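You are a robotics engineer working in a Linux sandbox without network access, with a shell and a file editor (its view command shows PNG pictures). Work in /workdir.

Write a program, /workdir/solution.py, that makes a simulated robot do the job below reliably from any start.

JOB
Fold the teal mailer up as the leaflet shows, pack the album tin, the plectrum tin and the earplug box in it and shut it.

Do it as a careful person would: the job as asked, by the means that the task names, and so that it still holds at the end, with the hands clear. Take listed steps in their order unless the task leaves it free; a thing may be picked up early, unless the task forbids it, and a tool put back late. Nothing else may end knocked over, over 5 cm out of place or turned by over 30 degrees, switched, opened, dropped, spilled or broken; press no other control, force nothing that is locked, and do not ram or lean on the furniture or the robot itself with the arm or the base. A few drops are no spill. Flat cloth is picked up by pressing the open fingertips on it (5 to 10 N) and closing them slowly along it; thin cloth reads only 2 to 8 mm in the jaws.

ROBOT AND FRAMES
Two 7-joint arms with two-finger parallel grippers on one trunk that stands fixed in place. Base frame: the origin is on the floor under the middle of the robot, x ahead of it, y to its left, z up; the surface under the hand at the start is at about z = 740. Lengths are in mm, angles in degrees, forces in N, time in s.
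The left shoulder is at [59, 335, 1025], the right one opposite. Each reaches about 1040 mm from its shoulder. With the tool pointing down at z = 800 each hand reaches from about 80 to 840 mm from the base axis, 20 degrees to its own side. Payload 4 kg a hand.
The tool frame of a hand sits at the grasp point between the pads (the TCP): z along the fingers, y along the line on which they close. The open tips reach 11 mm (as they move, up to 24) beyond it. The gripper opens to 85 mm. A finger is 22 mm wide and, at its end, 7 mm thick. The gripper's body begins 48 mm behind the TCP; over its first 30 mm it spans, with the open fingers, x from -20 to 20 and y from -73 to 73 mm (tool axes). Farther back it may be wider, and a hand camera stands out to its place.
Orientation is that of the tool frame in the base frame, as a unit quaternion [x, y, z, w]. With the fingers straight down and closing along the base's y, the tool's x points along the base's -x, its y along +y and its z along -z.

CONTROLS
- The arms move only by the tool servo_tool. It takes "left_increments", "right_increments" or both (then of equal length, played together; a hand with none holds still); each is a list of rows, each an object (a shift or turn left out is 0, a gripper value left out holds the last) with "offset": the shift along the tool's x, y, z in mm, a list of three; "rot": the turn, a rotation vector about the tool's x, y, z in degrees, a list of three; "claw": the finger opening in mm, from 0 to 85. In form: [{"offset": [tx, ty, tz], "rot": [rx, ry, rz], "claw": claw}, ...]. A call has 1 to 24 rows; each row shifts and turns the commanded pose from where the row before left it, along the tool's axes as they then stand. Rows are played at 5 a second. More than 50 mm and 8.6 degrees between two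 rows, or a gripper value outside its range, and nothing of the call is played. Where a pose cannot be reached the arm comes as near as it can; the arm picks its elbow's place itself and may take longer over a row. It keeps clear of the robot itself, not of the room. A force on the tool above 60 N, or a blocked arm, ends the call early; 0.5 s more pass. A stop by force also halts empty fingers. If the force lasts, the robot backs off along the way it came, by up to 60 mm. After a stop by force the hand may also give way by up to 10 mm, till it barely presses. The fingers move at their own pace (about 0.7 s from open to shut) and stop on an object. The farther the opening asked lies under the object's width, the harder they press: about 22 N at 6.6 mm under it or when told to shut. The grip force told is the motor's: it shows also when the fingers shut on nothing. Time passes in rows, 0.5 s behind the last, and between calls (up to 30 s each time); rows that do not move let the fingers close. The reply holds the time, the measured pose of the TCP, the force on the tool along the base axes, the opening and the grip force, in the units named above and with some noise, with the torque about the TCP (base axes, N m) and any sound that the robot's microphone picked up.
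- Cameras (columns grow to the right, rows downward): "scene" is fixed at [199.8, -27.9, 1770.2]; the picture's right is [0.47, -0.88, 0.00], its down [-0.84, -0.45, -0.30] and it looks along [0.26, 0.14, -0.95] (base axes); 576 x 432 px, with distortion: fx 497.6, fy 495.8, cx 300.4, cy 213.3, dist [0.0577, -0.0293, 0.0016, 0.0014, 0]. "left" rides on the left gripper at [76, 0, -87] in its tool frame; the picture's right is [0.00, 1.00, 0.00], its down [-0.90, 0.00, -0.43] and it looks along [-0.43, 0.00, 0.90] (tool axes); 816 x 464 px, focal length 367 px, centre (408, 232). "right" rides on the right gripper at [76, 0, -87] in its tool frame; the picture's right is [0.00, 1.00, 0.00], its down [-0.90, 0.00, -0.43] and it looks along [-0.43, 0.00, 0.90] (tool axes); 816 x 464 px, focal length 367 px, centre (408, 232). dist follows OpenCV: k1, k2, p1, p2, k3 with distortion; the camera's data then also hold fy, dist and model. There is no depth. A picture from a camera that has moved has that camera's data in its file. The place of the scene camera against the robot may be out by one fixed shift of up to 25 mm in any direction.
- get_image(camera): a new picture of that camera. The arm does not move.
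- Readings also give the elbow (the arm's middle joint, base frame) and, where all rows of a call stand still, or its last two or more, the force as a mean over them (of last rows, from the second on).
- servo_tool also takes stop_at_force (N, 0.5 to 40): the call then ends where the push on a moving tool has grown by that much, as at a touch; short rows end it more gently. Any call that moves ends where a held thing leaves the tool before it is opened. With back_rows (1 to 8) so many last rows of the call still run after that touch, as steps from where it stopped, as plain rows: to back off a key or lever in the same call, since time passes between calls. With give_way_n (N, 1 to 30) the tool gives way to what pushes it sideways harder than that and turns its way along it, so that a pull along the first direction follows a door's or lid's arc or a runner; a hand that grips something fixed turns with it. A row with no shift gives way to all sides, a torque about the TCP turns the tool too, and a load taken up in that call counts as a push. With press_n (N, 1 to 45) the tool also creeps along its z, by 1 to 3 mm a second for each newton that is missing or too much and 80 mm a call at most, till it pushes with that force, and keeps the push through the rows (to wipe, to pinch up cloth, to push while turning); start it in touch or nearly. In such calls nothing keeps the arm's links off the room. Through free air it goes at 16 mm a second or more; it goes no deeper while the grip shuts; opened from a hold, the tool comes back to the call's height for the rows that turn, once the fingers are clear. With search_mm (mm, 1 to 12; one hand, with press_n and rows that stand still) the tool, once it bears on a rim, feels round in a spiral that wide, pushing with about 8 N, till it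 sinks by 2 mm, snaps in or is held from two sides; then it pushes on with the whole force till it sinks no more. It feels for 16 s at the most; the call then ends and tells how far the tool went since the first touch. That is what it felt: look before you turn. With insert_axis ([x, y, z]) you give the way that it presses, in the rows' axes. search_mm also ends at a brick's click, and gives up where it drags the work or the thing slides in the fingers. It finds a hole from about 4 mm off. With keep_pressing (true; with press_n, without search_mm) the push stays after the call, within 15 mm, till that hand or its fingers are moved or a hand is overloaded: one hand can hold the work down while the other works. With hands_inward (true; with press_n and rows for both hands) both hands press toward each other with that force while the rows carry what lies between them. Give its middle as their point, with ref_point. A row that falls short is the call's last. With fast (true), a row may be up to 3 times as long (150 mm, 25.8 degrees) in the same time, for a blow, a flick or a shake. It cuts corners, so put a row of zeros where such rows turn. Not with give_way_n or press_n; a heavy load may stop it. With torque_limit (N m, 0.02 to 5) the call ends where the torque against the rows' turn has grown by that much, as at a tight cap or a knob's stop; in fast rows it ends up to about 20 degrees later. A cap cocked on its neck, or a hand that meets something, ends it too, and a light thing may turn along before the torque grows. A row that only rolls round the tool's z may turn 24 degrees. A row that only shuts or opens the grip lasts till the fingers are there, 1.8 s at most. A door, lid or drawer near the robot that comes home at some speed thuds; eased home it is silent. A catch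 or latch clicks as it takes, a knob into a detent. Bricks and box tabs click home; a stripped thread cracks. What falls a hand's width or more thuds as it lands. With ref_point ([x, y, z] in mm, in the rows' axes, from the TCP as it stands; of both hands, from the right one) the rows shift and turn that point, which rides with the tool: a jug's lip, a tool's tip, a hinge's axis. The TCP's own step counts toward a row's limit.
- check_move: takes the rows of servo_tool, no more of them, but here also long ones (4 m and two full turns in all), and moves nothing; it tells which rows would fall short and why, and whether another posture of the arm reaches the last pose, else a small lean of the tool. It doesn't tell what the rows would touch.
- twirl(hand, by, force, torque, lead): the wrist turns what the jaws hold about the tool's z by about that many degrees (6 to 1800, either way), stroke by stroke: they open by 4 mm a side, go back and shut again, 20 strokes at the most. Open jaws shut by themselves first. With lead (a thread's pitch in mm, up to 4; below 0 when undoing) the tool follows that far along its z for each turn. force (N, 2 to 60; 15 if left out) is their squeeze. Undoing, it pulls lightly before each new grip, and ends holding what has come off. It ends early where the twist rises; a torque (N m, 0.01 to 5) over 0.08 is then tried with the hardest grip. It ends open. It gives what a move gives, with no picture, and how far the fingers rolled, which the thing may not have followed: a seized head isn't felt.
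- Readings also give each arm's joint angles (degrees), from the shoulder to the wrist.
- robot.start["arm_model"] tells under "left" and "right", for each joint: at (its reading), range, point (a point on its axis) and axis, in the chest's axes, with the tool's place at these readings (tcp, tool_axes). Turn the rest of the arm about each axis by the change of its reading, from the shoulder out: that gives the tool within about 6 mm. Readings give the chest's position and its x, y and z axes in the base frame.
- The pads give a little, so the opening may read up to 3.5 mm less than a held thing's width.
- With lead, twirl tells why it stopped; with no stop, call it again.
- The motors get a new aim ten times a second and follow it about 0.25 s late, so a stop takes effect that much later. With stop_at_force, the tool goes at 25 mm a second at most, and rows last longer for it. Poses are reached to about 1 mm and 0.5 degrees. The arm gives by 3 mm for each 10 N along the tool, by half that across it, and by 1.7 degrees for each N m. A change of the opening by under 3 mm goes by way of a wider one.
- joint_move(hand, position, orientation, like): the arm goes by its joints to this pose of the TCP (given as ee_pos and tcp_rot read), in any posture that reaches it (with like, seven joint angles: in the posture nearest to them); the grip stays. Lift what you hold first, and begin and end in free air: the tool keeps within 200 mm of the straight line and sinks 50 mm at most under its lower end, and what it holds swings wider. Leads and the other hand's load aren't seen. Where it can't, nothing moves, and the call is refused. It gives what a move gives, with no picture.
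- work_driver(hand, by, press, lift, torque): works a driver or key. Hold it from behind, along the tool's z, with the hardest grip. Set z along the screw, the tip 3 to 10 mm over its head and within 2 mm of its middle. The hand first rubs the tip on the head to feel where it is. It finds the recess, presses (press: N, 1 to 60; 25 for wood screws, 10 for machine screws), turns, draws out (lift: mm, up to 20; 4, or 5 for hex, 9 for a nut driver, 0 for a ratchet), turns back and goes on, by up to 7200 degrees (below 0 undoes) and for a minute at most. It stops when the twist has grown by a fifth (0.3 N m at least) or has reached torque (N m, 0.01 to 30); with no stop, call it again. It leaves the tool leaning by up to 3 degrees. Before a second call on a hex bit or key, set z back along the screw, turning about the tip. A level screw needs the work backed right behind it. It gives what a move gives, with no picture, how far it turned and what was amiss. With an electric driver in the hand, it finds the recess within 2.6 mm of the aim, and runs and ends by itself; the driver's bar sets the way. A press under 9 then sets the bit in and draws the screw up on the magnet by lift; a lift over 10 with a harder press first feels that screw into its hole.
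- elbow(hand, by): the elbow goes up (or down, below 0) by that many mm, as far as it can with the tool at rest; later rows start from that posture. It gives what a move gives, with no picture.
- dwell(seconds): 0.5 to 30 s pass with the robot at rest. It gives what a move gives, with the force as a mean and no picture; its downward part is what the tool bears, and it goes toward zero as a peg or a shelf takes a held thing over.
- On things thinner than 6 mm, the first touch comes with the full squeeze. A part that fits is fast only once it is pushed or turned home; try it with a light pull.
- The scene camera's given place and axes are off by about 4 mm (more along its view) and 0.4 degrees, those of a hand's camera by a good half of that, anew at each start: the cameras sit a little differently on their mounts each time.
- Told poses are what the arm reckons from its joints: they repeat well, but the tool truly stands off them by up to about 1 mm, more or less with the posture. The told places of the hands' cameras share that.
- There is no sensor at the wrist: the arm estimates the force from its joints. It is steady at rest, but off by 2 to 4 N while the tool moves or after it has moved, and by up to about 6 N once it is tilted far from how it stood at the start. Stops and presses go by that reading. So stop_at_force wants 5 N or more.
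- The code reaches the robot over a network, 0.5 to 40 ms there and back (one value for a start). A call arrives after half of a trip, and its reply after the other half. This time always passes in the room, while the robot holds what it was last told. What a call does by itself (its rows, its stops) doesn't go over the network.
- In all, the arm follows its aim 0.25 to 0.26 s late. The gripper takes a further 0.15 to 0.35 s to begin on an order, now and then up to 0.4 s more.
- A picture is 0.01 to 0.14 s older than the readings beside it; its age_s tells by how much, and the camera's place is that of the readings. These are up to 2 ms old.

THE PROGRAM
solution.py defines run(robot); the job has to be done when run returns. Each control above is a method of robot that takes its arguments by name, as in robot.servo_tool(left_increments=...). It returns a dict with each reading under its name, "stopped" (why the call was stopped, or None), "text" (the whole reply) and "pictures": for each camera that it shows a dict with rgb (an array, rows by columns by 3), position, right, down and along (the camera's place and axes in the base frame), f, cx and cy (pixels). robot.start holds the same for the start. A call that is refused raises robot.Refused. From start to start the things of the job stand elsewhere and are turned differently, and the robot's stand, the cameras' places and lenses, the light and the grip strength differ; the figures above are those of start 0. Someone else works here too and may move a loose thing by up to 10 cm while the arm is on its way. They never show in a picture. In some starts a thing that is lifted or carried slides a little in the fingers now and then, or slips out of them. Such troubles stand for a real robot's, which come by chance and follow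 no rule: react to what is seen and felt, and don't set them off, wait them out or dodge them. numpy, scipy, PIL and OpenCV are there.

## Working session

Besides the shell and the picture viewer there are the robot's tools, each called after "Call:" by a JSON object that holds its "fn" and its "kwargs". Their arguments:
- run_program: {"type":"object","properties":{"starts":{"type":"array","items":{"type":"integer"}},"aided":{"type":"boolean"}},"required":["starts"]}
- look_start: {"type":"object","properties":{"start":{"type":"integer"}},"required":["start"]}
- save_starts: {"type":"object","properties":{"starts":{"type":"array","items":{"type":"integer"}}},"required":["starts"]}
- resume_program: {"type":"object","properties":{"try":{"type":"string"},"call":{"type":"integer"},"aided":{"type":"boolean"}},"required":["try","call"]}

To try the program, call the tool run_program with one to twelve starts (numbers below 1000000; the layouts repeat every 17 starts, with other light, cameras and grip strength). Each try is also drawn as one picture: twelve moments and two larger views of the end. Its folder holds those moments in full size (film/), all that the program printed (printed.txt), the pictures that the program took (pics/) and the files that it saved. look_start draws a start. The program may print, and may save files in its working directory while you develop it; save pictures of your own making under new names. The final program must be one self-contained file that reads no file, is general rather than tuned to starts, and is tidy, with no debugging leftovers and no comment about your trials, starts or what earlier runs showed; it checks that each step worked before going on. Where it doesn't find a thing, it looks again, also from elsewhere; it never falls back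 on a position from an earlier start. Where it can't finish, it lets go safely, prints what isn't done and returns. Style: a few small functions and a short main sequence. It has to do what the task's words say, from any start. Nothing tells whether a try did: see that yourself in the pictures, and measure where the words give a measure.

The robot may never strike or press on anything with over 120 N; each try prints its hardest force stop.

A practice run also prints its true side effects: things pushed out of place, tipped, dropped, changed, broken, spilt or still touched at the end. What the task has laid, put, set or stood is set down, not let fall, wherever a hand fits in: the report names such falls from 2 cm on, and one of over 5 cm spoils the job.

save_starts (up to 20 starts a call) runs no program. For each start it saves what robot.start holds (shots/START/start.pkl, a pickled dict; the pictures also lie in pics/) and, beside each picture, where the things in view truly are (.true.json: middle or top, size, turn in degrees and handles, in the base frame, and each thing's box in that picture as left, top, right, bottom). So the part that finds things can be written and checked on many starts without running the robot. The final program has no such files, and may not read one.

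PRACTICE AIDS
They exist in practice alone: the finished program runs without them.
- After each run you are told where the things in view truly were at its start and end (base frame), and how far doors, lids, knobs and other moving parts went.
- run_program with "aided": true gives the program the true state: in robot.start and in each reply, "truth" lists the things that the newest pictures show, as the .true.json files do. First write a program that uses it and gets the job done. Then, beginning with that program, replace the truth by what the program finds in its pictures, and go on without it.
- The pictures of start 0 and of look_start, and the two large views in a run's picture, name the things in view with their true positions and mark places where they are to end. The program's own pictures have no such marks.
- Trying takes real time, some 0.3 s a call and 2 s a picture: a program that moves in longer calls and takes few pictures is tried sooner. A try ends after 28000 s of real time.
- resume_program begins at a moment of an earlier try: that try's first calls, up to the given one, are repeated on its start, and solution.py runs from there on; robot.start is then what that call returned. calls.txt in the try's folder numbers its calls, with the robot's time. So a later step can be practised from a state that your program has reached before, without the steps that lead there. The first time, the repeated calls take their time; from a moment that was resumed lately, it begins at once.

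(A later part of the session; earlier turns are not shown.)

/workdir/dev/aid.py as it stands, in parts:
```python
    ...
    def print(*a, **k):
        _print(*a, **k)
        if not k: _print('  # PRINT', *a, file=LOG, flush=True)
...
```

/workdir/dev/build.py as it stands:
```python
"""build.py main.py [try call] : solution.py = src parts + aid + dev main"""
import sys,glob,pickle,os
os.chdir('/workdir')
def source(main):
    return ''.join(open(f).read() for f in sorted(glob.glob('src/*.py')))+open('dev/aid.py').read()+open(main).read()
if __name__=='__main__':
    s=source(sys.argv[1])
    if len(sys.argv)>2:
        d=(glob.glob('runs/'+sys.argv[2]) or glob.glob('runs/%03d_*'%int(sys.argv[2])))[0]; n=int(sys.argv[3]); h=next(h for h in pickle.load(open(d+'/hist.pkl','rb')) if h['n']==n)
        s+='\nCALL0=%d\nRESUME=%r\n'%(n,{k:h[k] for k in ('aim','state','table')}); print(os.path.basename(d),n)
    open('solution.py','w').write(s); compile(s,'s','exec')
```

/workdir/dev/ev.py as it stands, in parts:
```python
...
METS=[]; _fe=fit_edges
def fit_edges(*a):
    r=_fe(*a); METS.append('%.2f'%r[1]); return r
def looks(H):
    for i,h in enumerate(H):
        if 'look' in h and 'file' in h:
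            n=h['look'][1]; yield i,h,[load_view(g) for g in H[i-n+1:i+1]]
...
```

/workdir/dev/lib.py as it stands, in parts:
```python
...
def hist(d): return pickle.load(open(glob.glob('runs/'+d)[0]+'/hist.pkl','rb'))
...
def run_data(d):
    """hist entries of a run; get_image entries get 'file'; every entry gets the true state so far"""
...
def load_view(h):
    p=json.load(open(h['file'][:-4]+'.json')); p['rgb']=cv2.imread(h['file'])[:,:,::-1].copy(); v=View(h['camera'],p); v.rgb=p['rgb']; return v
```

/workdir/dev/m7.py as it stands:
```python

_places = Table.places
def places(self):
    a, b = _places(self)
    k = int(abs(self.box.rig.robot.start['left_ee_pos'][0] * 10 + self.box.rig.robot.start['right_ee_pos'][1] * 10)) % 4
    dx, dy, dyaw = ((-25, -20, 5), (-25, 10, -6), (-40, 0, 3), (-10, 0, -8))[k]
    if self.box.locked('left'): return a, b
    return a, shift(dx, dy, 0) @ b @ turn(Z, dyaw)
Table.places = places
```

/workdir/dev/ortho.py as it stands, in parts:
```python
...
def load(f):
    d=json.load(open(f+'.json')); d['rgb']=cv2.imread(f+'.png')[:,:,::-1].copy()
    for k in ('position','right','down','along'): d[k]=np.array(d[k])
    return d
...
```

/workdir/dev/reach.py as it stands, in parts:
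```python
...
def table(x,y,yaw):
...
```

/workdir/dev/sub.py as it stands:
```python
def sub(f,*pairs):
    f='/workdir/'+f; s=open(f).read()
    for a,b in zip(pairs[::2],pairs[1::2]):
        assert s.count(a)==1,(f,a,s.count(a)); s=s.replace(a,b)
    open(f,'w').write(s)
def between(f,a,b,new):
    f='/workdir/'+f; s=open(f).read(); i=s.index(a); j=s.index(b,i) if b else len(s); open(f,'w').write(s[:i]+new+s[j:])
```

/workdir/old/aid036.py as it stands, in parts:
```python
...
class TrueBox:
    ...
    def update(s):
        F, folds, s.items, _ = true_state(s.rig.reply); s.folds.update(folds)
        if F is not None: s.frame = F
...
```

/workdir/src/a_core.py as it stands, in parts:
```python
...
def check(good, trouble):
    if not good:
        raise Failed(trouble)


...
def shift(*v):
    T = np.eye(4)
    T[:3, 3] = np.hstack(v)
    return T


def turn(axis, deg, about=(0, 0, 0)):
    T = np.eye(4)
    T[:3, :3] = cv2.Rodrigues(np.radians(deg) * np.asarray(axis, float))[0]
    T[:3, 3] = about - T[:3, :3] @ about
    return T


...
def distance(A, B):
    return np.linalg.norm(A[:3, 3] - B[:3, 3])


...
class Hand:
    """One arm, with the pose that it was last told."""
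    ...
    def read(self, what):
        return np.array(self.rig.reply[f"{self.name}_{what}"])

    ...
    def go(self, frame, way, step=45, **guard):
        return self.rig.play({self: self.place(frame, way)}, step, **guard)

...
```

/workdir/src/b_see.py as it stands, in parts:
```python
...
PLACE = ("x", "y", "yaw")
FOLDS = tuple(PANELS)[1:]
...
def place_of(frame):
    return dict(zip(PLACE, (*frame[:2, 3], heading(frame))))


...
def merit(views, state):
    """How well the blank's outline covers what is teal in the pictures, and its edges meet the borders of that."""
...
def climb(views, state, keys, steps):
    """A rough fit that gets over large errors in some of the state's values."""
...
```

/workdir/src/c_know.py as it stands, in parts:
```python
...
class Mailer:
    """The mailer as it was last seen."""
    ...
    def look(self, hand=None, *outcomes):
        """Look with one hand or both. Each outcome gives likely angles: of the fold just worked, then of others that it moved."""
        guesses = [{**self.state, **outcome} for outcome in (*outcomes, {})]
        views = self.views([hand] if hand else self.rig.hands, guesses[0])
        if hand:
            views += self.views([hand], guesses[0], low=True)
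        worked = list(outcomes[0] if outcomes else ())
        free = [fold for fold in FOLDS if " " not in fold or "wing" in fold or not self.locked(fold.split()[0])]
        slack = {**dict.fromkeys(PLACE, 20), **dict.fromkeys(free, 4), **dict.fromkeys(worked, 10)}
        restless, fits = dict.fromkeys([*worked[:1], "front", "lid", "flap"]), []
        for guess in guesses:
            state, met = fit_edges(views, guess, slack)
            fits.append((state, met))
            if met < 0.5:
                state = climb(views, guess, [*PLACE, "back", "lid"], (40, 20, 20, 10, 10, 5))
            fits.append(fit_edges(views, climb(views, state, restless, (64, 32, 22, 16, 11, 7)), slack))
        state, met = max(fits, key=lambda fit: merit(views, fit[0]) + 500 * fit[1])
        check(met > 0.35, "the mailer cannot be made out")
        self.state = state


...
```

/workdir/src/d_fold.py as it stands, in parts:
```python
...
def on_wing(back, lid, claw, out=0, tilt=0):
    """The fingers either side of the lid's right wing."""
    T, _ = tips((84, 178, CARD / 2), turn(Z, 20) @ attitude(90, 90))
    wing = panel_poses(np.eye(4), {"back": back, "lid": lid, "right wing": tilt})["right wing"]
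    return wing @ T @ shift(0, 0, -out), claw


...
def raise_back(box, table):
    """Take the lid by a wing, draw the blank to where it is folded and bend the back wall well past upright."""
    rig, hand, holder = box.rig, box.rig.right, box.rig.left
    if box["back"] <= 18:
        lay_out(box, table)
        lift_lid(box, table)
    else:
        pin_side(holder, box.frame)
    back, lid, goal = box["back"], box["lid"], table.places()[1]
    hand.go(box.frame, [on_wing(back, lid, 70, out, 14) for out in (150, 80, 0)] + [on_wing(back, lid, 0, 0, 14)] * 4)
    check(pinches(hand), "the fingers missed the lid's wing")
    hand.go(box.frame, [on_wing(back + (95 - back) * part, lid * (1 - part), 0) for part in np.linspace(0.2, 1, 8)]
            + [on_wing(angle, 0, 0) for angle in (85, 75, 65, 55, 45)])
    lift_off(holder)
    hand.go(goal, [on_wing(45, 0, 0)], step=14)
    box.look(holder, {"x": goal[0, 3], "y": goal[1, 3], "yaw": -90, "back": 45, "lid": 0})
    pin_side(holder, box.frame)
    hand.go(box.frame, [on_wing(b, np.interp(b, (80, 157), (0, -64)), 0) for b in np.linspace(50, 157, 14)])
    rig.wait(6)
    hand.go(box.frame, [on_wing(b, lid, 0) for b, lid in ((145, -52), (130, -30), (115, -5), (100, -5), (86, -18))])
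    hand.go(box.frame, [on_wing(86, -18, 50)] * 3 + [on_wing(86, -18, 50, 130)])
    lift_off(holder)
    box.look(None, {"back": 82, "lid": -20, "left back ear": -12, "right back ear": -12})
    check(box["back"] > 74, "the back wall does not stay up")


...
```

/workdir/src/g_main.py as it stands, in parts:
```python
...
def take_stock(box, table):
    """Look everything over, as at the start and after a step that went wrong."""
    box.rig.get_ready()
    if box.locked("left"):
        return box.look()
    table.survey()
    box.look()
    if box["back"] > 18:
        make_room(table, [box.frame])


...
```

```bash
cd /workdir && cp -r src old/src062; grep -n -A45 "lift_lid" runs/062_start1017/log.txt | sed -n '8,75p' | cut -c1-260; grep -n "def fit_edges" -B60 -A60 src/b_see.py | sed -n 1,150p
```

```text
30-  # met 0.75 place [369.0 -34.2 -90.4] back:30 lid:7 front:4 err [1.1 -3.6 0.0] front+4.3 back+2.7
31-45 116s raise_back R [87.2 155.2 72.2] e [0.0 -1.1 0.3] w 2.7 F [-0.2 -1.0 -1.7] Rwing=14 lid=8 back=30
32-46 121s raise_back R [87.5 141.7 89.2] e [0.4 -1.2 0.4] w 3.3 F [0.6 -1.7 -4.0] Rwing=0 back=44 lid=1
33-47 122s lift_off L [-27.2 -17.5 63.1] e [0.2 0.4 0.2] w 0.0 F [0.7 0.8 2.9] BOX [366.4 -28.6 -91.4 1.0] lid=5 back=39
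34-48 125s raise_back R [87.5 147.3 89.3] e [-0.4 -0.5 0.4] w 2.7 F [0.5 -0.3 -0.7] BOX [450.4 114.1 -96.6 2.0] back=38
35-49 129s look lid=6
36-51 130s look Rwing=-1
37-  # met 0.55 place [451.4 114.3 -97.2] back:43 err [0.6 0.3 -0.1] back+5.8
38-53 137s pin_side L [-179.6 2.7 11.4] e [0.6 1.7 14.1] w 61.5 F [-1.1 -1.1 34.9]
39-54 140s raise_back R [87.5 -7.3 98.9] e [5.0 5.3 16.5] w 3.3 F [13.3 3.1 26.9] BOX [450.4 113.2 -97.3 0.0] Rwing=1 Rbe=-6 Lbe=-6 lid=-46
40-55 147s raise_back Rbe=-32 Lbe=-32 lid=-56
41-56 148s raise_back R [85.7 2.4 115.4] e [3.0 -81.7 -5.7] w 3.3 F [8.9 -3.3 3.3] Rbe=-13 Lbe=-13 lid=-18 !right hand out of reach, approached as far as the arm can: row 4 (row 4: joint 6, 7 at its end (1 is at the shoulder); short by 4.0 mm and 5.0 degrees)
42-  # PRINT Could not fold the back wall up: a pose was out of reach.
43-57 155s draw_back L [-258.6 -0.1 49.5] e [-0.1 -1.8 -12.1] w 84.9 F [1.3 2.1 2.7] BOX [452.9 118.2 -97.0 0.0] back=124
44-58 157s let_go L [-313.5 -8.0 282.6] e [4.6 -1.6 -11.7] w 84.9 F [1.7 2.5 2.6]
45-59 159s draw_back R [86.1 29.8 112.6] e [-86.1 -7.3 -29.6] w 32.7 F [-0.8 0.2 -0.9] BOX [440.4 122.8 -107.1 0.0] lid=-21 back=105 !right hand out of reach, approached as far as the arm can: row 6 (row 6: joint 6, 7 at its end (1 is at the shoulder); short b
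46-60 163s get_ready BOX [431.3 126.0 -112.0 0.0] back=98
47-61 170s get_ready BOX [269.8 128.5 -112.0 21.0] lid=-23 back=89
48-62 172s search Rwing=-1
49-65 174s search BOX [270.1 122.5 -104.5 19.0]
50-  # spot_item album tin first 0.65 best 0.71 [313.1 435.9] err [1.1 -3.1 0.0]
51-  # spot_item plectrum tin first 0.84 best 0.82 [548.7 480.6] err [0.7 -2.4 0.0]
52-  # spot_item earplug box first 0.90 best 0.90 [611.8 -257.8] err [-2.2 -0.8 -0.0]
53-68 188s look BOX [296.0 122.2 -102.4 17.0]
54-  # met 0.14 place [451.4 114.3 -97.2] back:43 err [155.3 -7.9 5.2] Lbe+13.1 front+1.1 back-44.8 lid+23.9 Rbe+17.3
55-  # PRINT Could not fold the back wall up: the mailer cannot be made out.
56-71 194s get_ready BOX [275.6 123.6 -103.7 16.0] back=86
57-72 198s get_ready BOX [297.0 124.6 -102.1 2.0] back=84
58-73 199s search BOX [300.0 123.6 -101.2 0.0] lid=-25 back=77
59-  # spot_item album tin first 0.65 best 0.71 [313.3 436.5] err [1.3 -2.5 -0.0]
60-  # spot_item plectrum tin first 0.83 best 0.82 [549.1 480.9] err [1.1 -2.1 0.0]
61-  # spot_item earplug box first 0.90 best 0.91 [612.8 -258.6] err [-1.2 -1.6 0.0]
62-  # met 0.05 place [451.4 114.3 -97.2] back:43 err [151.4 -9.4 4.0] Lbe+13.0 front+1.1 back-33.9 lid+25.8 Rbe+17.3
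63-  # PRINT Could not fold the back wall up: the mailer cannot be made out.
64-  # spot_item album tin first 0.65 best 0.71 [313.3 436.5] err [1.3 -2.5 -0.0]
65-  # spot_item plectrum tin first 0.84 best 0.83 [548.7 480.6] err [0.7 -2.4 0.0]
66-  # spot_item earplug box first 0.91 best 0.90 [611.8 -257.8] err [-2.2 -0.8 -0.0]
67-  # met 0.07 place [451.4 114.3 -97.2] back:43 err [151.4 -9.4 4.0] Lbe+13.0 front+1.1 back-33.9 lid+25.8 Rbe+17.3
68-  # PRINT Could not fold the back wall up: the mailer cannot be made out.
69-  # spot_item album tin first 0.65 best 0.71 [313.3 436.5] err [1.3 -2.5 -0.0]
70-  # spot_item plectrum tin first 0.84 best 0.83 [548.7 480.6] err [0.7 -2.4 0.0]
71-  # spot_item earplug box first 0.90 best 0.91 [613.8 -258.6] err [-0.2 -1.6 0.0]
72-  # met 0.06 place [451.4 114.3 -97.2] back:43 err [151.4 -9.4 4.0] Lbe+13.0 front+1.1 back-33.9 lid+25.8 Rbe+17.3
73-  # PRINT Could not fold the back wall up: the mailer cannot be made out.
74-  # spot_item album tin first 0.65 best 0.71 [313.3 436.5] err [1.3 -2.5 -0.0]
44-
45-    def pixels(self, points):
46-        return np.float32(points[..., :2] / np.maximum(points[..., 2:], 20) * self.focal + self.centre)
47-
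48-    def sample(self, layer, points):
49-        return cv2.remap(layer, self.pixels(points), None, cv2.INTER_LINEAR)
50-
51-
52-def make_slab(name):
53-    """A panel's bounding planes, which of them are teal (the cut edges are not) and short strokes along its edges."""
54-    corners = np.array([(x, y, 0) for x, y in PANELS[name][3]])
55-    planes, teal, strokes = [(0, 0, 1, -CARD), (0, 0, -1, 0)], [True, True], []
56-    for start, end in zip(corners, np.roll(corners, -1, axis=0)):
57-        along, count = unit(end - start), int(np.linalg.norm(end - start) / 5)
58-        out = np.cross(along, Z)
59-        beyond = ((start + end) / 2 + out / 2)[:2]
60-        planes.append((*out, -out @ start))
61-        teal.append(any(cv2.pointPolygonTest(np.float32(panel[3]), beyond, False) > 0 for panel in PANELS.values()))
62-        strokes += [(p + z * Z, p + z * Z + along) for p in np.linspace(start, end, count + 2)[1:-1] for z in (0, CARD)]
63-    return corners + CARD / 2 * Z, np.array(planes), np.array(teal), np.array(strokes)
64-
65-
66-CORNERS, PLANES, PRINTED, STROKES = (dict(zip(PANELS, part)) for part in zip(*map(make_slab, PANELS)))
67-OWNER = np.repeat(np.arange(len(PANELS)), [len(STROKES[name]) for name in PANELS])
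68-
69-
70-def strokes_at(poses):
71-    return np.concatenate([apply(poses[name], STROKES[name]) for name in PANELS]).swapaxes(0, 1)
72-
73-
74-def cast(poses, rays):
75-    """The panel that each ray from the camera meets first, and whether it is teal there."""
76-    depth, panel, teal = np.full(len(rays), np.inf), np.full(len(rays), -1), np.zeros(len(rays), bool)
77-    for index, name in enumerate(PANELS):
78-        planes = PLANES[name] @ np.linalg.inv(poses[name])
79-        speed = planes[:, :3] @ rays.T + 1e-9
80-        reach = -planes[:, 3:] / speed
81-        enter, leave = np.where(speed < 0, reach, -np.inf), np.where(speed > 0, reach, np.inf)
82-        hit = enter.max(0) < np.minimum(leave.min(0), depth)
83-        depth[hit], panel[hit], teal[hit] = enter[:, hit].max(0), index, PRINTED[name][enter[:, hit].argmax(0)]
84-    return panel, teal
85-
86-
87-def match_edges(view, state, span):
88-    """Which strokes should show as a border of the teal, the way across each, and how far off the border is seen."""
89-    poses = view.panels(state)
90-    points, ends = strokes_at(poses)
91-    across = unit(np.cross(ends, points))
92-    (panel_a, teal_a), (panel_b, teal_b) = cast(poses, points - across), cast(poses, points + across)
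93-    across *= np.where(teal_a, 1, -1)[:, None]
94-    offsets = np.arange(-span - 2, span + 2.1, 0.5)
95-    lines = points[:, None] + offsets[:, None] * across[:, None]
96-    green, teal, clear = (view.sample(layer, lines) for layer in (view.green, view.teal, view.clear))
97-    shown = (teal_a != teal_b) & ((panel_a == OWNER) | (panel_b == OWNER)) & (clear.min(1) > 0.9)
98-    drop = green[:, 1:-5] - green[:, 5:-1]
99-    border = (drop[:, 1:-1] >= np.maximum(drop[:, :-2], drop[:, 2:]).clip(4)) & (teal[:, 1:-7] - teal[:, 7:-1] > 0.08)
100-    misses = np.where(border, offsets[4:-4], 1e3)
101-    return shown, across[shown], np.take_along_axis(misses, abs(misses).argmin(1)[:, None], 1)[shown, 0]
102-
103-
104:def fit_edges(views, state, slack):
105-    """The state that best lays the blank's edges on the pictures, and the share of them that is then met."""
106-    def leverage(view, shown, across):
107-        now, *nudged = (strokes_at(view.panels(s))[0, shown] for s in (state, *({**state, k: state[k] + 0.01} for k in slack)))
108-        return np.einsum("kni,ni->nk", nudged - now, across) / 0.01
109-
110-    stiffness, moved = np.diag(4 / np.array(list(slack.values())) ** 2), np.zeros(len(slack))
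111-    for span in (14, 11, 8, 6, 4, 3):
112-        matches = [match_edges(view, state, span) for view in views]
113-        levers = np.vstack([leverage(view, *match[:2]) for view, match in zip(views, matches)])
114-        misses, step = np.concatenate([match[2] for match in matches]), np.zeros(len(slack))
115-        for _ in range(8):
116-            weighted = levers.T / (1 + ((misses - levers @ step) / (span / 2.5)) ** 2) ** 2
117-            step = np.linalg.solve(weighted @ levers + stiffness, weighted @ misses - stiffness @ moved)
118-        state, moved = {**state, **{key: state[key] + by for key, by in zip(slack, step)}}, moved + step
119-    return state, np.sum(abs(misses) < 2) / (len(misses) + 20)
120-
121-
122-def merit(views, state):
123-    """How well the blank's outline covers what is teal in the pictures, and its edges meet the borders of that."""
124-    total = 0
125-    for view in views:
126-        poses, covered = view.panels(state), np.zeros(view.gain.shape, np.uint8)
127-        for name in PANELS:
128-            cv2.fillConvexPoly(covered, np.int32((view.pixels(apply(poses[name], CORNERS[name])) - 1) * 16 / 3), 1, shift=4)
129-        total += view.gain[covered > 0].sum() / 3 + np.interp(abs(match_edges(view, state, 5)[2]), (1, 5), (1, -0.7)).sum()
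130-    return total
131-
132-
133-def climb(views, state, keys, steps):
134-    """A rough fit that gets over large errors in some of the state's values."""
135-    best = merit(views, state)
136-    for step, key, way in itertools.product(steps, keys, (1, -1)):
137-        trial = {**state, key: state[key] + way * step}
138-        if (key in PLACE or -45 < trial[key] < 115) and (score := merit(views, trial)) > best + 3 + step / 2:
139-            best, state = score, trial
140-    return state
141-
142-
143-# ---------------------------------------------------------------- seeing the table
144-
145-def top_view(views, state, frame, half, step, layer="tone"):
146-    """The colours, against the table's own, in a frame's XY plane: columns run along X, rows along Y."""
147-    ticks = np.arange(-half, half + step / 2, step)
148-    grid = np.dstack([*np.meshgrid(ticks, ticks), np.zeros((len(ticks),) * 2)])
149-    tone, weight = 0, 1e-3
150-    for view in views:
151-        points = apply(view.from_base(state) @ frame, grid)
152-        share = cv2.blur(cv2.erode(view.sample(view.clear, points), np.ones((7, 7))), (5, 5))[..., None]
153-        tone, weight = tone + view.sample(getattr(view, layer), points) * share, weight + share
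154-    return tone / weight
155-
156-
157-def paint(shapes, half_size, step):
158-    """A pattern of coloured polygons, laid out like a top view."""
159-    size = 2 * np.int32(np.divide(half_size, step)) + 1
160-    canvas = np.zeros((*size[::-1] * 8, 3), np.float32)
161-    for outline, tone in shapes:
162-        cv2.fillPoly(canvas, [np.int32((np.divide(outline, step) + size / 2) * 8)], tuple(map(float, tone)))
163-    return cv2.GaussianBlur(cv2.resize(canvas, size, interpolation=cv2.INTER_AREA), (0, 0), 0.7)
164-
```

View /workdir/runs/062_start1017/film.png

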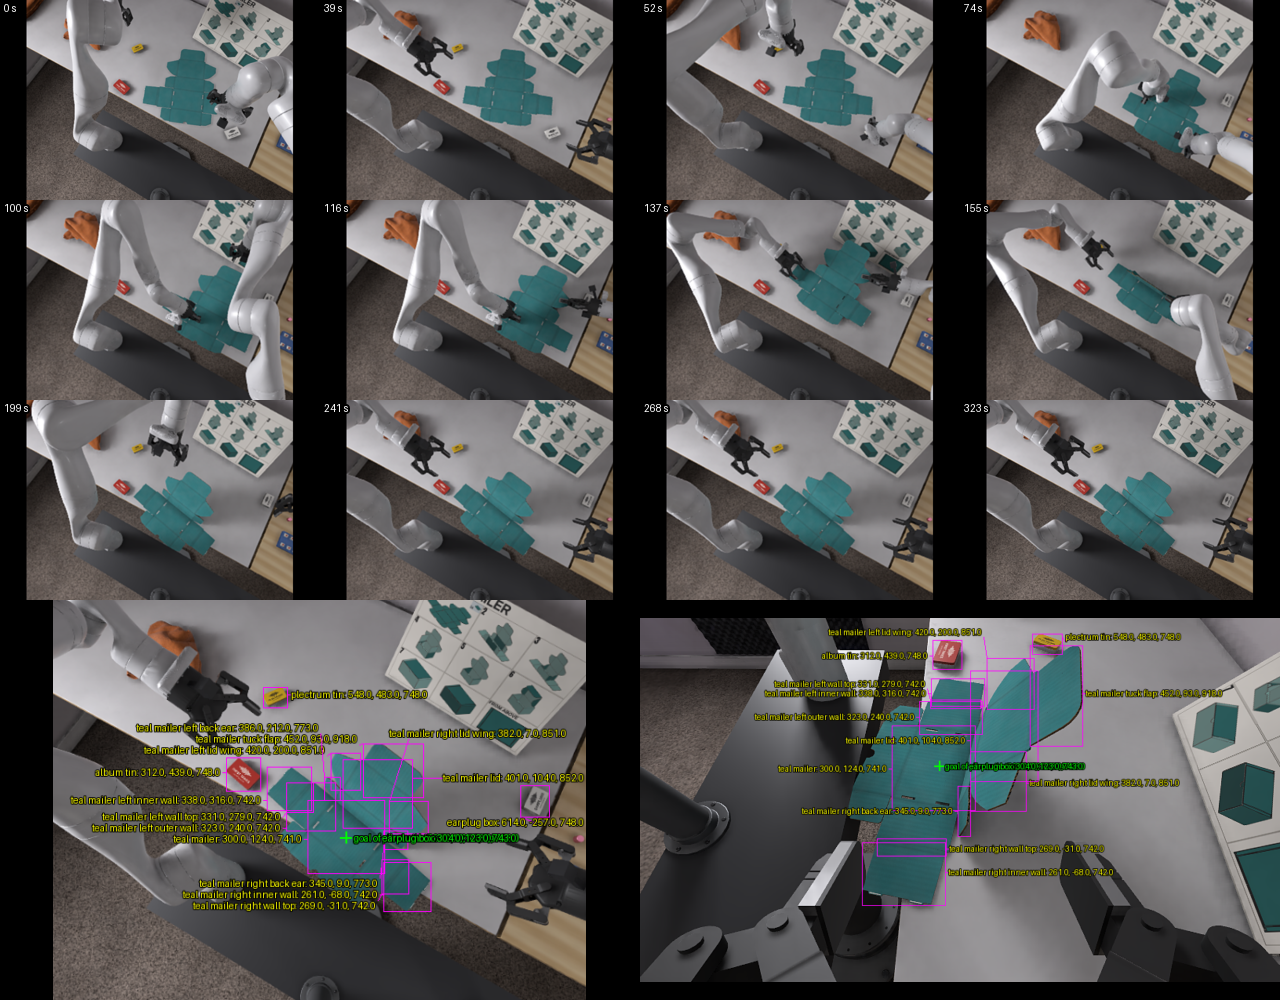

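```bash
cd /workdir && cat dev/ev.py | head -40; sed -n 1,44p src/b_see.py; python3 - <<'E'
import pickle,glob,numpy as np
for d in sorted(sum((glob.glob('/workdir/runs/'+g) for g in('062_*','047_start11[346]','047_start124','058_start1008','058_start218','046_start107','046_start28')),[])):
    H=pickle.load(open(d+'/hist.pkl','rb'))
    hs=[h for h in H if h['where'][0]=='raise_back' and h['control']=='servo_tool']
    print(d[14:],[round(hs[3]['state'][k]) for k in('x','y','yaw')],*[np.round(h['reply']['right_joint angles'][3:]).astype(int) for h in hs[2:]])
E
```

```text
"""ev.py runs... : replay all looks of a run with the present perception; print errors"""
exec(open('/workdir/dev/lib.py').read())
class FakeRig: hands=(0,1)
METS=[]; _fe=fit_edges
def fit_edges(*a):
    r=_fe(*a); METS.append('%.2f'%r[1]); return r
def looks(H):
    for i,h in enumerate(H):
        if 'look' in h and 'file' in h:
            n=h['look'][1]; yield i,h,[load_view(g) for g in H[i-n+1:i+1]]
if __name__=='__main__':
  for d in sys.argv[1:]:
    H=run_data(d); box=Mailer(FakeRig); first=True; old=(); E=[]; M=[]; t0=time.time()
    for i,h,views in looks(H):
        if first: box.state.update(H[i-1]['state']); first=False
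        box.views=lambda *a: views; METS.clear()
        try: box.look(None,*(h['look'][0] if isinstance(h['look'][0],tuple) else [h['look'][0]] if h['look'][0] else []))
        except Failed as e: print('FAILED',e)
        ts=[g['true'] for g in H[i:i+3]]
        err={k:min((wrap(box[k]-t[k]) for t in (ts if k in FOLDS else ts[:1])),key=abs) for k in ts[0]}
        bad=['%s:%.0f%+.0f'%(SHORT[k],box[k],e) for k,e in err.items() if k in FOLDS and abs(e)>(2.5 if k in('front','back') and box[k]>20 else 7) and not (k=='left back ear' and abs(e)<20) and not (k[-3:] in('top','ner') and abs(e)<22) and not (k=='flap' and 100<box[k]-e<110 and 52<box[k]<62)]
        E.append([err.get(k,0) for k in (*PLACE,'front','back')]); M.append(max(map(float,METS)))
        keys={b.split(':')[0] for b in bad}; bad=[b for b in bad if b.split(':')[0] not in old]; old=keys-{'front','back','lid'}
        if bad or M[-1]<.5: print(' ',h['n'],h['where'][1],*METS,*bad)
    print(d,'mean',np.median(E,0).round(1),'sd',np.std(E,0).round(1),'met %.2f'%np.median(M),'%.1fs'%((time.time()-t0)/len(E)),flush=True)


# ---------------------------------------------------------------- seeing the mailer

# A state is a dict of the mailer's place, the angle of each fold and the error of each camera's mount.
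PLACE = ("x", "y", "yaw")
FOLDS = tuple(PANELS)[1:]
TEAL, SHADOW = (-0.9, -0.2, -0.2), (-0.2, -0.2, -0.2)
MOUNTS = {(hand, i): slack for hand in ("left", "right") for i, slack in enumerate((2, 2, 2, 0.25, 0.25, 0.25))}


def frame_of(state):
    return on_table(*(state[key] for key in PLACE))


def place_of(frame):
    return dict(zip(PLACE, (*frame[:2, 3], heading(frame))))


class View:
    """A picture from a hand's camera."""

    def __init__(self, name, picture):
        self.name, self.told = name, shift(picture["position"])
        self.told[:3, :3] = np.transpose([picture[axis] for axis in ("right", "down", "along")])
        self.focal, self.centre = picture["f"], (picture["cx"] - 0.5, picture["cy"] - 0.5)
        rgb = cv2.GaussianBlur(np.asarray(picture["rgb"], np.float32), (0, 0), 0.6)
        rows, columns = np.indices(rgb.shape[:2])
        aside = abs(columns - picture["cx"])
        self.clear = np.float32((aside < 108) | (rows < 272 + 0.55 * np.maximum(aside - 175, 0)))  # of the open fingers
        self.green = rgb[..., 1] - rgb[..., 0]
        self.teal = self.green / (rgb[..., 1] + rgb[..., 0] + 12)
        self.gain = (np.where(self.teal > 0.18, 1, -1.0 * (rgb[..., 1] > 45)) * self.clear)[1::3, 1::3]
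        self.tone = np.log((rgb + 15) / (np.median(rgb[1::3, 1::3][self.gain < 0], axis=0) + 15))
        self.only_teal = np.float32((self.teal[..., None] > 0.18) * TEAL)
        self.without_teal = np.where(self.teal[..., None] > 0.12, np.float32(SHADOW), self.tone)

    def from_base(self, state):
        error = [state[self.name, i] for i in range(6)]
        return np.linalg.inv(self.told @ shift(error[:3]) @ turn(error[3:], 1))

    def panels(self, state):
        return panel_poses(self.from_base(state) @ frame_of(state), state)

046_start107 [476, 106, -91] [ 55 -54  80  82] [115 -66  18 167] [ 87 -46  50 108] [ 83 -39  65 103]
046_start28 [476, 103, -91] [ 54 -46  76  79] [116 -59  12 161] [ 87 -42  48 106] [ 82 -36  64 101]
047_start113 [475, 101, -91] [ 54 -42  75  77] [116 -52  11 155] [ 87 -42  48 106] [ 83 -36  63 101]
047_start114 [476, 3, -91] [ 54 -55  89  85] [115 -70  50 171] [ 86 -50  66 116] [ 77 -44  82 110]
047_start116 [476, 105, -91] [ 56 -65  84  85] [116 -79  25 177] [ 88 -51  52 112] [ 83 -43  66 107]
047_start124 [475, 101, -91] [ 55 -53  79  81] [116 -70  20 170] [ 87 -48  51 110] [ 83 -42  66 106]
058_start1008 [477, 102, -91] [ 55 -54  79  82] [116 -67  17 168] [ 87 -46  50 109] [ 83 -40  65 104]
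058_start218 [478, 99, -91] [ 55 -60  82  84] [116 -82  36 177] [ 87 -50  53 111] [ 83 -44  68 107]
062_start1010 [470, 7, -99] [ 73 -51  75  91] [126 -67  11 175] [100 -46  47 116] [ 94 -38  64 109]
062_start1012 [438, 5, -88] [ 61 -44  83  85] [118 -53  35 161] [ 90 -40  60 111] [ 80 -34  77 106]
062_start1014 [438, 102, -88] [ 61 -60  82  88] [119 -74  23 175] [ 91 -49  52 114] [ 87 -43  67 109]
062_start1017 [451, 114, -97] [ 75 -67  74  95] [ 130 -115  107  176] [ 132 -121  118  176]
062_start1018 [452, -18, -87] [ 51 -40  89  80] [113 -46  42 154] [ 84 -38  65 109] [ 72 -33  83 104]
062_start1020 [439, 3, -88] [ 61 -44  83  85] [118 -53  35 161] [ 91 -40  60 112] [ 80 -34  77 106]
062_start1021 [451, 10, -97] [ 73 -63  84  97] [127 -68  14 177] [101 -46  46 116] [ 94 -37  65 110]
062_start1025 [453, 84, -87] [ 51 -47  83  80] [115 -62  29 163] [ 86 -46  57 110] [ 78 -39  73 104]
```

```bash
cd /workdir && python3 - <<'E'
exec(open('dev/sub.py').read())
sub('src/d_fold.py','''"back": 45, "lid": 0})
''','''"back": 45, "lid": 0})
    check(distance(box.frame, goal) < 20 and abs(box["yaw"] + 90) < 3.5, "the blank did not come along to its place")
''',
'''    hand.go(box.frame, [on_wing(b, lid, 0) for b, lid in ((145, -52), (130, -30), (115, -5), (100, -5), (86, -18))])
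''','''    hand.go(box.frame, [on_wing(b, 94 - b, 0) for b in (145, 130, 115, 100, 99, 98)] + [on_wing(86, -18, 0)])
''')
E
cat dev/lib.py; cat > dev/lost.py <<'E'
exec(open('/workdir/dev/ev.py').read().split("if __name__")[0])
H=run_data('062_start1017'); box=Mailer(FakeRig)
L=[x for x in looks(H) if x[1]['n']>70]; box.state.update(H[L[0][0]-1]['state'])
for i,h,views in L[:2]:
    g=dict(box.state); print({k:round(h['true'][k]) for k in (*PLACE,'back','lid')})
    for r in range(3):
        t0=time.time(); g=climb(views,g,[*PLACE,'back','lid'],(40,20,20,10,10,5)); s,m=fit_edges(views,g,{**dict.fromkeys(PLACE,20),**dict.fromkeys(FOLDS,4)})
        print([round(g[k]) for k in (*PLACE,'back','lid')],round(m,2),round(merit(views,s)),round(time.time()-t0,1))
E
python3 dev/lost.py
```

```text
import sys,pickle,glob,time,json,os
os.chdir('/workdir'); sys.path.insert(0,'/workdir/dev'); MOCK=1
for _f in sorted(glob.glob('src/[a-f]*.py')): exec(compile(open(_f).read(),_f,'exec'))
_s=open('dev/aid.py').read(); exec(_s[:_s.index('_call = Rig.call')])
def hist(d): return pickle.load(open(glob.glob('runs/'+d)[0]+'/hist.pkl','rb'))
def blank_state(): return dict.fromkeys([*PLACE,*FOLDS,*MOUNTS],0.)
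def views_of(h):
    out=[]
    for n,p in (h['pic'] or {}).items():
        if n!='scene': v=View(n,p); v.rgb=np.array(p['rgb']); out.append(v)
    return out
def draw(view,state,scale=2,span=3,crop=True):
    shown,across,miss=match_edges(view,state,span); p=view.pixels(strokes_at(view.panels(state))[0,shown])
    im=cv2.resize(view.rgb[:,:,::-1],None,fx=scale,fy=scale,interpolation=cv2.INTER_CUBIC)
    for q,m in zip(p,miss): cv2.circle(im,np.int32(((q+.5)*scale-.5)*16),16,(0,255,255) if abs(m)<2 else (0,0,255),-1,cv2.LINE_AA,4)
    if crop and len(p):
        a=np.maximum(0,(p.min(0)-15)*scale).astype(int); b=((p.max(0)+15)*scale).astype(int); im=im[a[1]:b[1],a[0]:b[0]]
    return im
def sheet(ims,cols,path='/tmp/a.png'):
    H=max(i.shape[0] for i in ims); W=max(i.shape[1] for i in ims); M=np.zeros((-(-len(ims)//cols)*H,cols*W,3),np.uint8)
    for k,im in enumerate(ims): M[k//cols*H:k//cols*H+im.shape[0],k%cols*W:k%cols*W+im.shape[1]]=im
    cv2.imwrite(path,M)
def run_data(d):
    """hist entries of a run; get_image entries get 'file'; every entry gets the true state so far"""
    H=hist(d); files=sorted(f for f in glob.glob(glob.glob('runs/'+d)[0]+'/pics/*.png') if '/000_' not in f); shots=[h for h in H if h['control']=='get_image']
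    files=files[len(files)-len(shots):]
    for h,f in zip(shots,files): assert h['camera'] in f; h['file']=f
    t={}; it={}
    for h in H:
        F,folds,items,_=true_state(h['reply']); t={**t,**folds,**(place_of(F) if F is not None else {})}; it={**it,**items}; h['true']=t; h['items']=it
    return H
def load_view(h):
    p=json.load(open(h['file'][:-4]+'.json')); p['rgb']=cv2.imread(h['file'])[:,:,::-1].copy(); v=View(h['camera'],p); v.rgb=p['rgb']; return vTraceback (most recent call last):
  File "/workdir/dev/lost.py", line 3, in <module>
    L=[x for x in looks(H) if x[1]['n']>70]; box.state.update(H[L[0][0]-1]['state'])
                  ~~~~~^^^
  File "<string>", line 10, in looks
  File "<string>", line 33, in load_view
KeyError: 'file'
```

```bash
cd /workdir && cat > dev/lost.py <<'E'
exec(open('/workdir/dev/ev.py').read().split("if __name__")[0])
H=run_data('062_start1017'); box=Mailer(FakeRig)
L=[(i,h,[load_view(g) for g in H[i-1:i+1]]) for i,h in enumerate(H) if 'look' in h and h['n']>62][:3]; box.state.update(H[L[0][0]-1]['state'])
for i,h,views in L[:2]:
    g=dict(box.state); print({k:round(h['true'][k]) for k in (*PLACE,'back','lid')})
    for r in range(3):
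        t0=time.time(); g=climb(views,g,[*PLACE,'back','lid'],(40,20,20,10,10,5)); s,m=fit_edges(views,g,{**dict.fromkeys(PLACE,20),**dict.fromkeys(FOLDS,4)})
        print([round(g[k]) for k in (*PLACE,'back','lid')],round(m,2),round(merit(views,s)),round(time.time()-t0,1))
E
python3 dev/lost.py
```

```text
{'x': 296, 'y': 122, 'yaw': -102, 'back': 88, 'lid': -23}
[346, 109, -87, 113, 76] 0.14 924 1.5
[286, 119, -107, 93, 96] 0.25 1825 1.5
[286, 119, -107, 93, 96] 0.25 1825 1.4
{'x': 300, 'y': 124, 'yaw': -101, 'back': 77, 'lid': -25}
[356, 164, -57, 83, 21] 0.06 963 1.6
[356, 164, -57, 83, 21] 0.06 963 1.6
[356, 164, -57, 83, 21] 0.06 963 1.5
```

```bash
cd /workdir && cat > dev/lost.py <<'E'
exec(open('/workdir/dev/ev.py').read().split("if __name__")[0])
from multiprocessing import Pool
def A(v,g): return climb(v,g,[*PLACE,'back','lid'],(40,20,20,10,10,5))
def B(v,g): return A(v,climb(v,g,('x','y'),(80,80,40)))
def C(v,g): return climb(v,climb(v,g,('x','y'),(80,80,40,40)),[*PLACE,'back','lid'],(20,20,20,10,10,5))
def D(v,g): return climb(v,climb(v,g,('x','y'),(80,80,40,20)),[*PLACE,'back','lid'],(20,40,20,10,10,5))
cases=[]
H=run_data('062_start1017'); L=[i for i,h in enumerate(H) if 'look' in h and h['n']>70]
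cases.append((H[L[0]-1]['state'],H[L[0]-1:L[0]+1],H[L[0]]['true']))
rng=np.random.default_rng(0)
for d in('062_start1014','062_start1021'):
    H=run_data(d); L=[i for i,h in enumerate(H) if 'look' in h and 'state' in h and H[i-1]['camera']=='left' and h['camera']=='right']
    for i in L:
        g=dict(H[i]['state']); a=rng.uniform(0,6.28); r=rng.uniform(40,160); g['x']+=r*np.cos(a); g['y']+=r*np.sin(a); g['yaw']+=rng.uniform(-15,15)
        cases.append((g,H[i-1:i+1],H[i]['state']))
def one(c):
    g,hs,t=c; v=[load_view(h) for h in hs]; o=''
    for f in(A,B,C,D):
        s,m=fit_edges(v,climb(v,f(v,g),('front','lid','flap'),(64,32,22,16,11,7)),{**dict.fromkeys(PLACE,20),**dict.fromkeys(('front','back','lid','flap'),4)})
        o+='+' if max(abs(s[k]-t[k]) for k in (*PLACE,'back','lid'))<9 else '!' if m>.35 else '-'
    return o
cv2.setNumThreads(1)
with Pool(2) as p: R=p.map(one,cases)
print(*R); print([sum(r[k]=='+' for r in R) for k in range(4)],len(R))
E
OMP_NUM_THREADS=1 OPENBLAS_NUM_THREADS=1 python3 dev/lost.py
```

```text
-!!! ++++ !+++ ++++ ++++ ++++ ++++ ++++ -+++ ++++ -+++ ++++ ++++ !+++ ++++ ++++ ++++ ++++ -+++ ++++ ++++ ++++ ++++ ---- -+++ ++++ !+++ -+++ !+++ -+++ ++++
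[19, 29, 29, 29] 31
```

```bash
cd /workdir && python3 - <<'E'
exec(open('dev/sub.py').read())
sub('src/c_know.py','''                state = climb(views, guess, [*PLACE, "back", "lid"], (40, 20, 20, 10, 10, 5))
''','''                state = climb(views, guess, ("x", "y"), (80, 80, 40))
                state = climb(views, state, [*PLACE, "back", "lid"], (40, 20, 20, 10, 10, 5))
''')
E
cat > /tmp/l2.py <<'E'
exec(open('/workdir/dev/ev.py').read().split("if __name__")[0])
H=run_data('062_start1017'); box=Mailer(FakeRig)
L=[(i,h,[load_view(g) for g in H[i-1:i+1]]) for i,h in enumerate(H) if 'look' in h and h['n']>70][:3]; box.state.update(H[L[0][0]-1]['state'])
for i,h,views in L:
    box.views=lambda *a:views; METS.clear()
    try: box.look()
    except Failed as e: print(e)
    print([round(h['true'][k]) for k in (*PLACE,'back','lid','front','flap')],[round(box[k]) for k in (*PLACE,'back','lid','front','flap')],METS)
E
python3 /tmp/l2.py; cat dev/evs.sh; sed -n 140,260p src/c_know.py
```

```text
[300, 124, -101, 77, -25, 1, 1] [300, 123, -102, 45, 28, 1, -19] ['0.03', '0.56']
[300, 124, -101, 77, -25, 1, 1] [299, 123, -102, 46, 26, 2, -21] ['0.58', '0.57']
[300, 124, -101, 77, -25, 1, 1] [300, 124, -101, 47, 25, 2, -22] ['0.59', '0.59']
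#!/bin/bash
cd /workdir; export OMP_NUM_THREADS=1 OPENBLAS_NUM_THREADS=1; (cd runs; ls -d $1) | xargs -P2 -I{} sh -c 'python3 dev/ev.py {} > /tmp/ev_{}.txt 2>&1'; for d in $(cd runs; ls -d $1); do cut -c1-150 /tmp/ev_$d.txt; done
        y = max(min(y, -30, np.sqrt(max(712 ** 2 - (x + 256) ** 2, 0)) - 335), self.right + 245, -120)
        return on_table(x, y, -90), on_table(max(480, self.front + 165), np.clip(self.right + 400, 0, 100), -90)


# ---------------------------------------------------------------- making room

HULL = ConvexHull(np.vstack([panel[3] for panel in PANELS.values()]))
NOOKS = np.array([(129, 54.5, 0), (129, -54.5, 0), (-129, -54.5, 0), (-129, 54.5, 0)])  # between ears and side walls


def off_blank(points, frame):
    """About how far points of the table lie outside the flat blank."""
    return ((points - frame[:2, 3]) @ frame[:2, :2] @ HULL.equations[:, :2].T + HULL.equations[:, 2]).max(-1)


def route(start, goal, table):
    """Frames that take the flat blank from start to goal, with the fingertips on the table and in reach."""
    frames, sweep = [start], wrap(heading(goal) - heading(start))
    for part in np.linspace(0, 1, 25)[1:-1]:
        x, y = start[:2, 3] + part * (goal[:2, 3] - start[:2, 3])
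        spin = turn(Z, heading(start) + part * sweep)
        nook, low = apply(spin, NOOKS)[:, 0].max(), (HULL.points @ spin[:2, :2].T).min(0)
        best = max(table.front + 32 + nook, 180 - low[0], goal[0, 3]), max(y, table.right + 10 - low[1])
        ease = min(1, abs(sweep) * min(part, 1 - part) / 25)
        frames.append(on_table(x + ease * (best[0] - x), y + ease * (best[1] - y), heading(spin)))
    return frames + [goal]


def make_room(table, frames):
    """Move aside the things that lie on the blank's way, near the places of work or almost out of reach."""
    def room(points, hand):
        zones = [(frame, 62) for frame in frames] + [(frame, 85) for frame in table.places()]
        reach = np.linalg.norm(points - hand.shoulder, axis=-1)
        return np.min([off_blank(points, frame) - margin for frame, margin in zones] + [660 - reach], axis=0)

    spots, moved = np.mgrid[max(table.front + 60, 310):720:10, table.right + 45:700:10].reshape(2, -1).T, False
    for name, pose in list(table.items.items()):
        hand = hand_for(table.box, pose)
        if room(pose[:2, 3], hand) < 0:
            gaps = room(spots, hand) - 18, cdist(spots, table.others(name)).min(1) - 120, cdist(spots, [hand.shoulder])[:, 0] - 310
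            lack = -np.minimum(gaps, 0).sum(0)
            spot = spots[np.argmin(40 * lack + np.linalg.norm(spots - pose[:2, 3], axis=1))]
            move_item(table, name, on_table(*spot, 180, ITEM_HEIGHT))
            moved = True
    if moved:
        table.box.look()


def slide(rig, frames):
    """Take the flat blank through frames with a hand's fingertips in each of two opposite nooks."""
    middle = frames[len(frames) // 2]
    nook = NOOKS[apply(middle, NOOKS)[:, 1].argmin()]

    def way(hand, frame, z, gap):
        att = attitude(90 * round(wrap(hand.sign * 120 - heading(middle)) / 90))
        clear = np.sign(nook) * (abs(apply(att, (11, 7, 0))) + gap)
        return frame @ tips(hand.sign * (nook + clear) + z * Z, att)[0], 0

    descent = (100, 7), (14, 7), (3, 7), (-0.5, 7), (-0.5, 1.5)
    rig.play({hand: [way(hand, frames[0], *point) for point in descent] for hand in rig.hands})
    rig.play({hand: [way(hand, frame, *descent[-1]) for frame in frames[1:]] for hand in rig.hands}, step=14)
    rig.play({hand: [way(hand, frames[-1], *point) for point in descent[::-1]] for hand in rig.hands})


def lay_out(box, table):
    goal, _ = table.places()
    for _ in range(5):
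        make_room(table, route(box.frame, goal, table))
        sweep = abs(wrap(box["yaw"] + 90))
        if sweep < 4 and distance(box.frame, goal) < 9:
            return
        frames = route(box.frame, goal, table)[:13 if sweep > 95 else None]
        slide(box.rig, frames)
        box.look(None, place_of(frames[-1]))
    raise Failed("the blank does not follow the fingers")
```

```bash
cd /workdir && python3 - <<'E'
exec(open('dev/sub.py').read())
sub('src/d_fold.py','''    back, lid, goal = box["back"], box["lid"], table.places()[1]
''','''    back, lid, rest, goal = box["back"], box["lid"], max(box["back"], 45), table.places()[1]
''',
'''for angle in (85, 75, 65, 55, 45)])''','''for angle in np.linspace(85, rest, 5)])''',
'''    hand.go(goal, [on_wing(45, 0, 0)], step=14)
    box.look(holder, {"x": goal[0, 3], "y": goal[1, 3], "yaw": -90, "back": 45, "lid": 0})
''','''    hand.go(goal, [on_wing(rest, 0, 0)], step=14)
    box.look(holder, {**place_of(goal), "back": rest, "lid": 0})
''',
'''np.linspace(50, 157, 14)''','''np.linspace(rest + 5, 157, 14)''')
sub('src/g_main.py','''    if box["back"] > 18:
''','''    if box["back"] > 18:
        box.look(None, {"back": 82, "lid": -20})
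''')
E
cat > dev/m8.py <<'E'

_go, _check, ONCE = Hand.go, check, set()
def kind(rig): return int(abs(rig.robot.start['left_ee_pos'][0] * 10 + rig.robot.start['right_ee_pos'][1] * 10)) % 4
def go(self, frame, way, step=45, **guard):
    k = kind(self.rig)
    if step == 14 and k < 2 and 'draw' not in ONCE:
        ONCE.add('draw'); dx, dy, dyaw = ((-20, -18, 5), (-25, 10, -6))[k]
        frame = shift(dx, dy, 0) @ frame @ turn(Z, dyaw)
    return _go(self, frame, way, step, **guard)
Hand.go = go
def check(good, trouble):
    if trouble == 'the back wall does not stay up' and kind(DEV['box'].rig) == 2 and 'back' not in ONCE:
        ONCE.add('back'); good, trouble = False, 'PRACTICE'
    _check(good, trouble)
E
python3 dev/build.py dev/m8.py; python3 - <<'E'
import pickle
for s in range(1000,1100):
    if s%17 in(5,11,14):
        r=pickle.load(open(f'/workdir/shots/{s}/start.pkl','rb')); print(s,s%17,int(abs(r['left_ee_pos'][0]*10+r['right_ee_pos'][1]*10))%4,end=' | ')
E
```

```text
1000 14 3 | 1008 5 3 | 1014 11 2 | 1017 14 1 | 1025 5 0 | 1031 11 0 | 1034 14 2 | 1042 5 3 | 1048 11 0 | 1051 14 0 | 1059 5 2 | 1065 11 3 | 1068 14 2 | 1076 5 0 | 1082 11 0 | 1085 14 3 | 1093 5 3 | 1099 11 2 | 
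```

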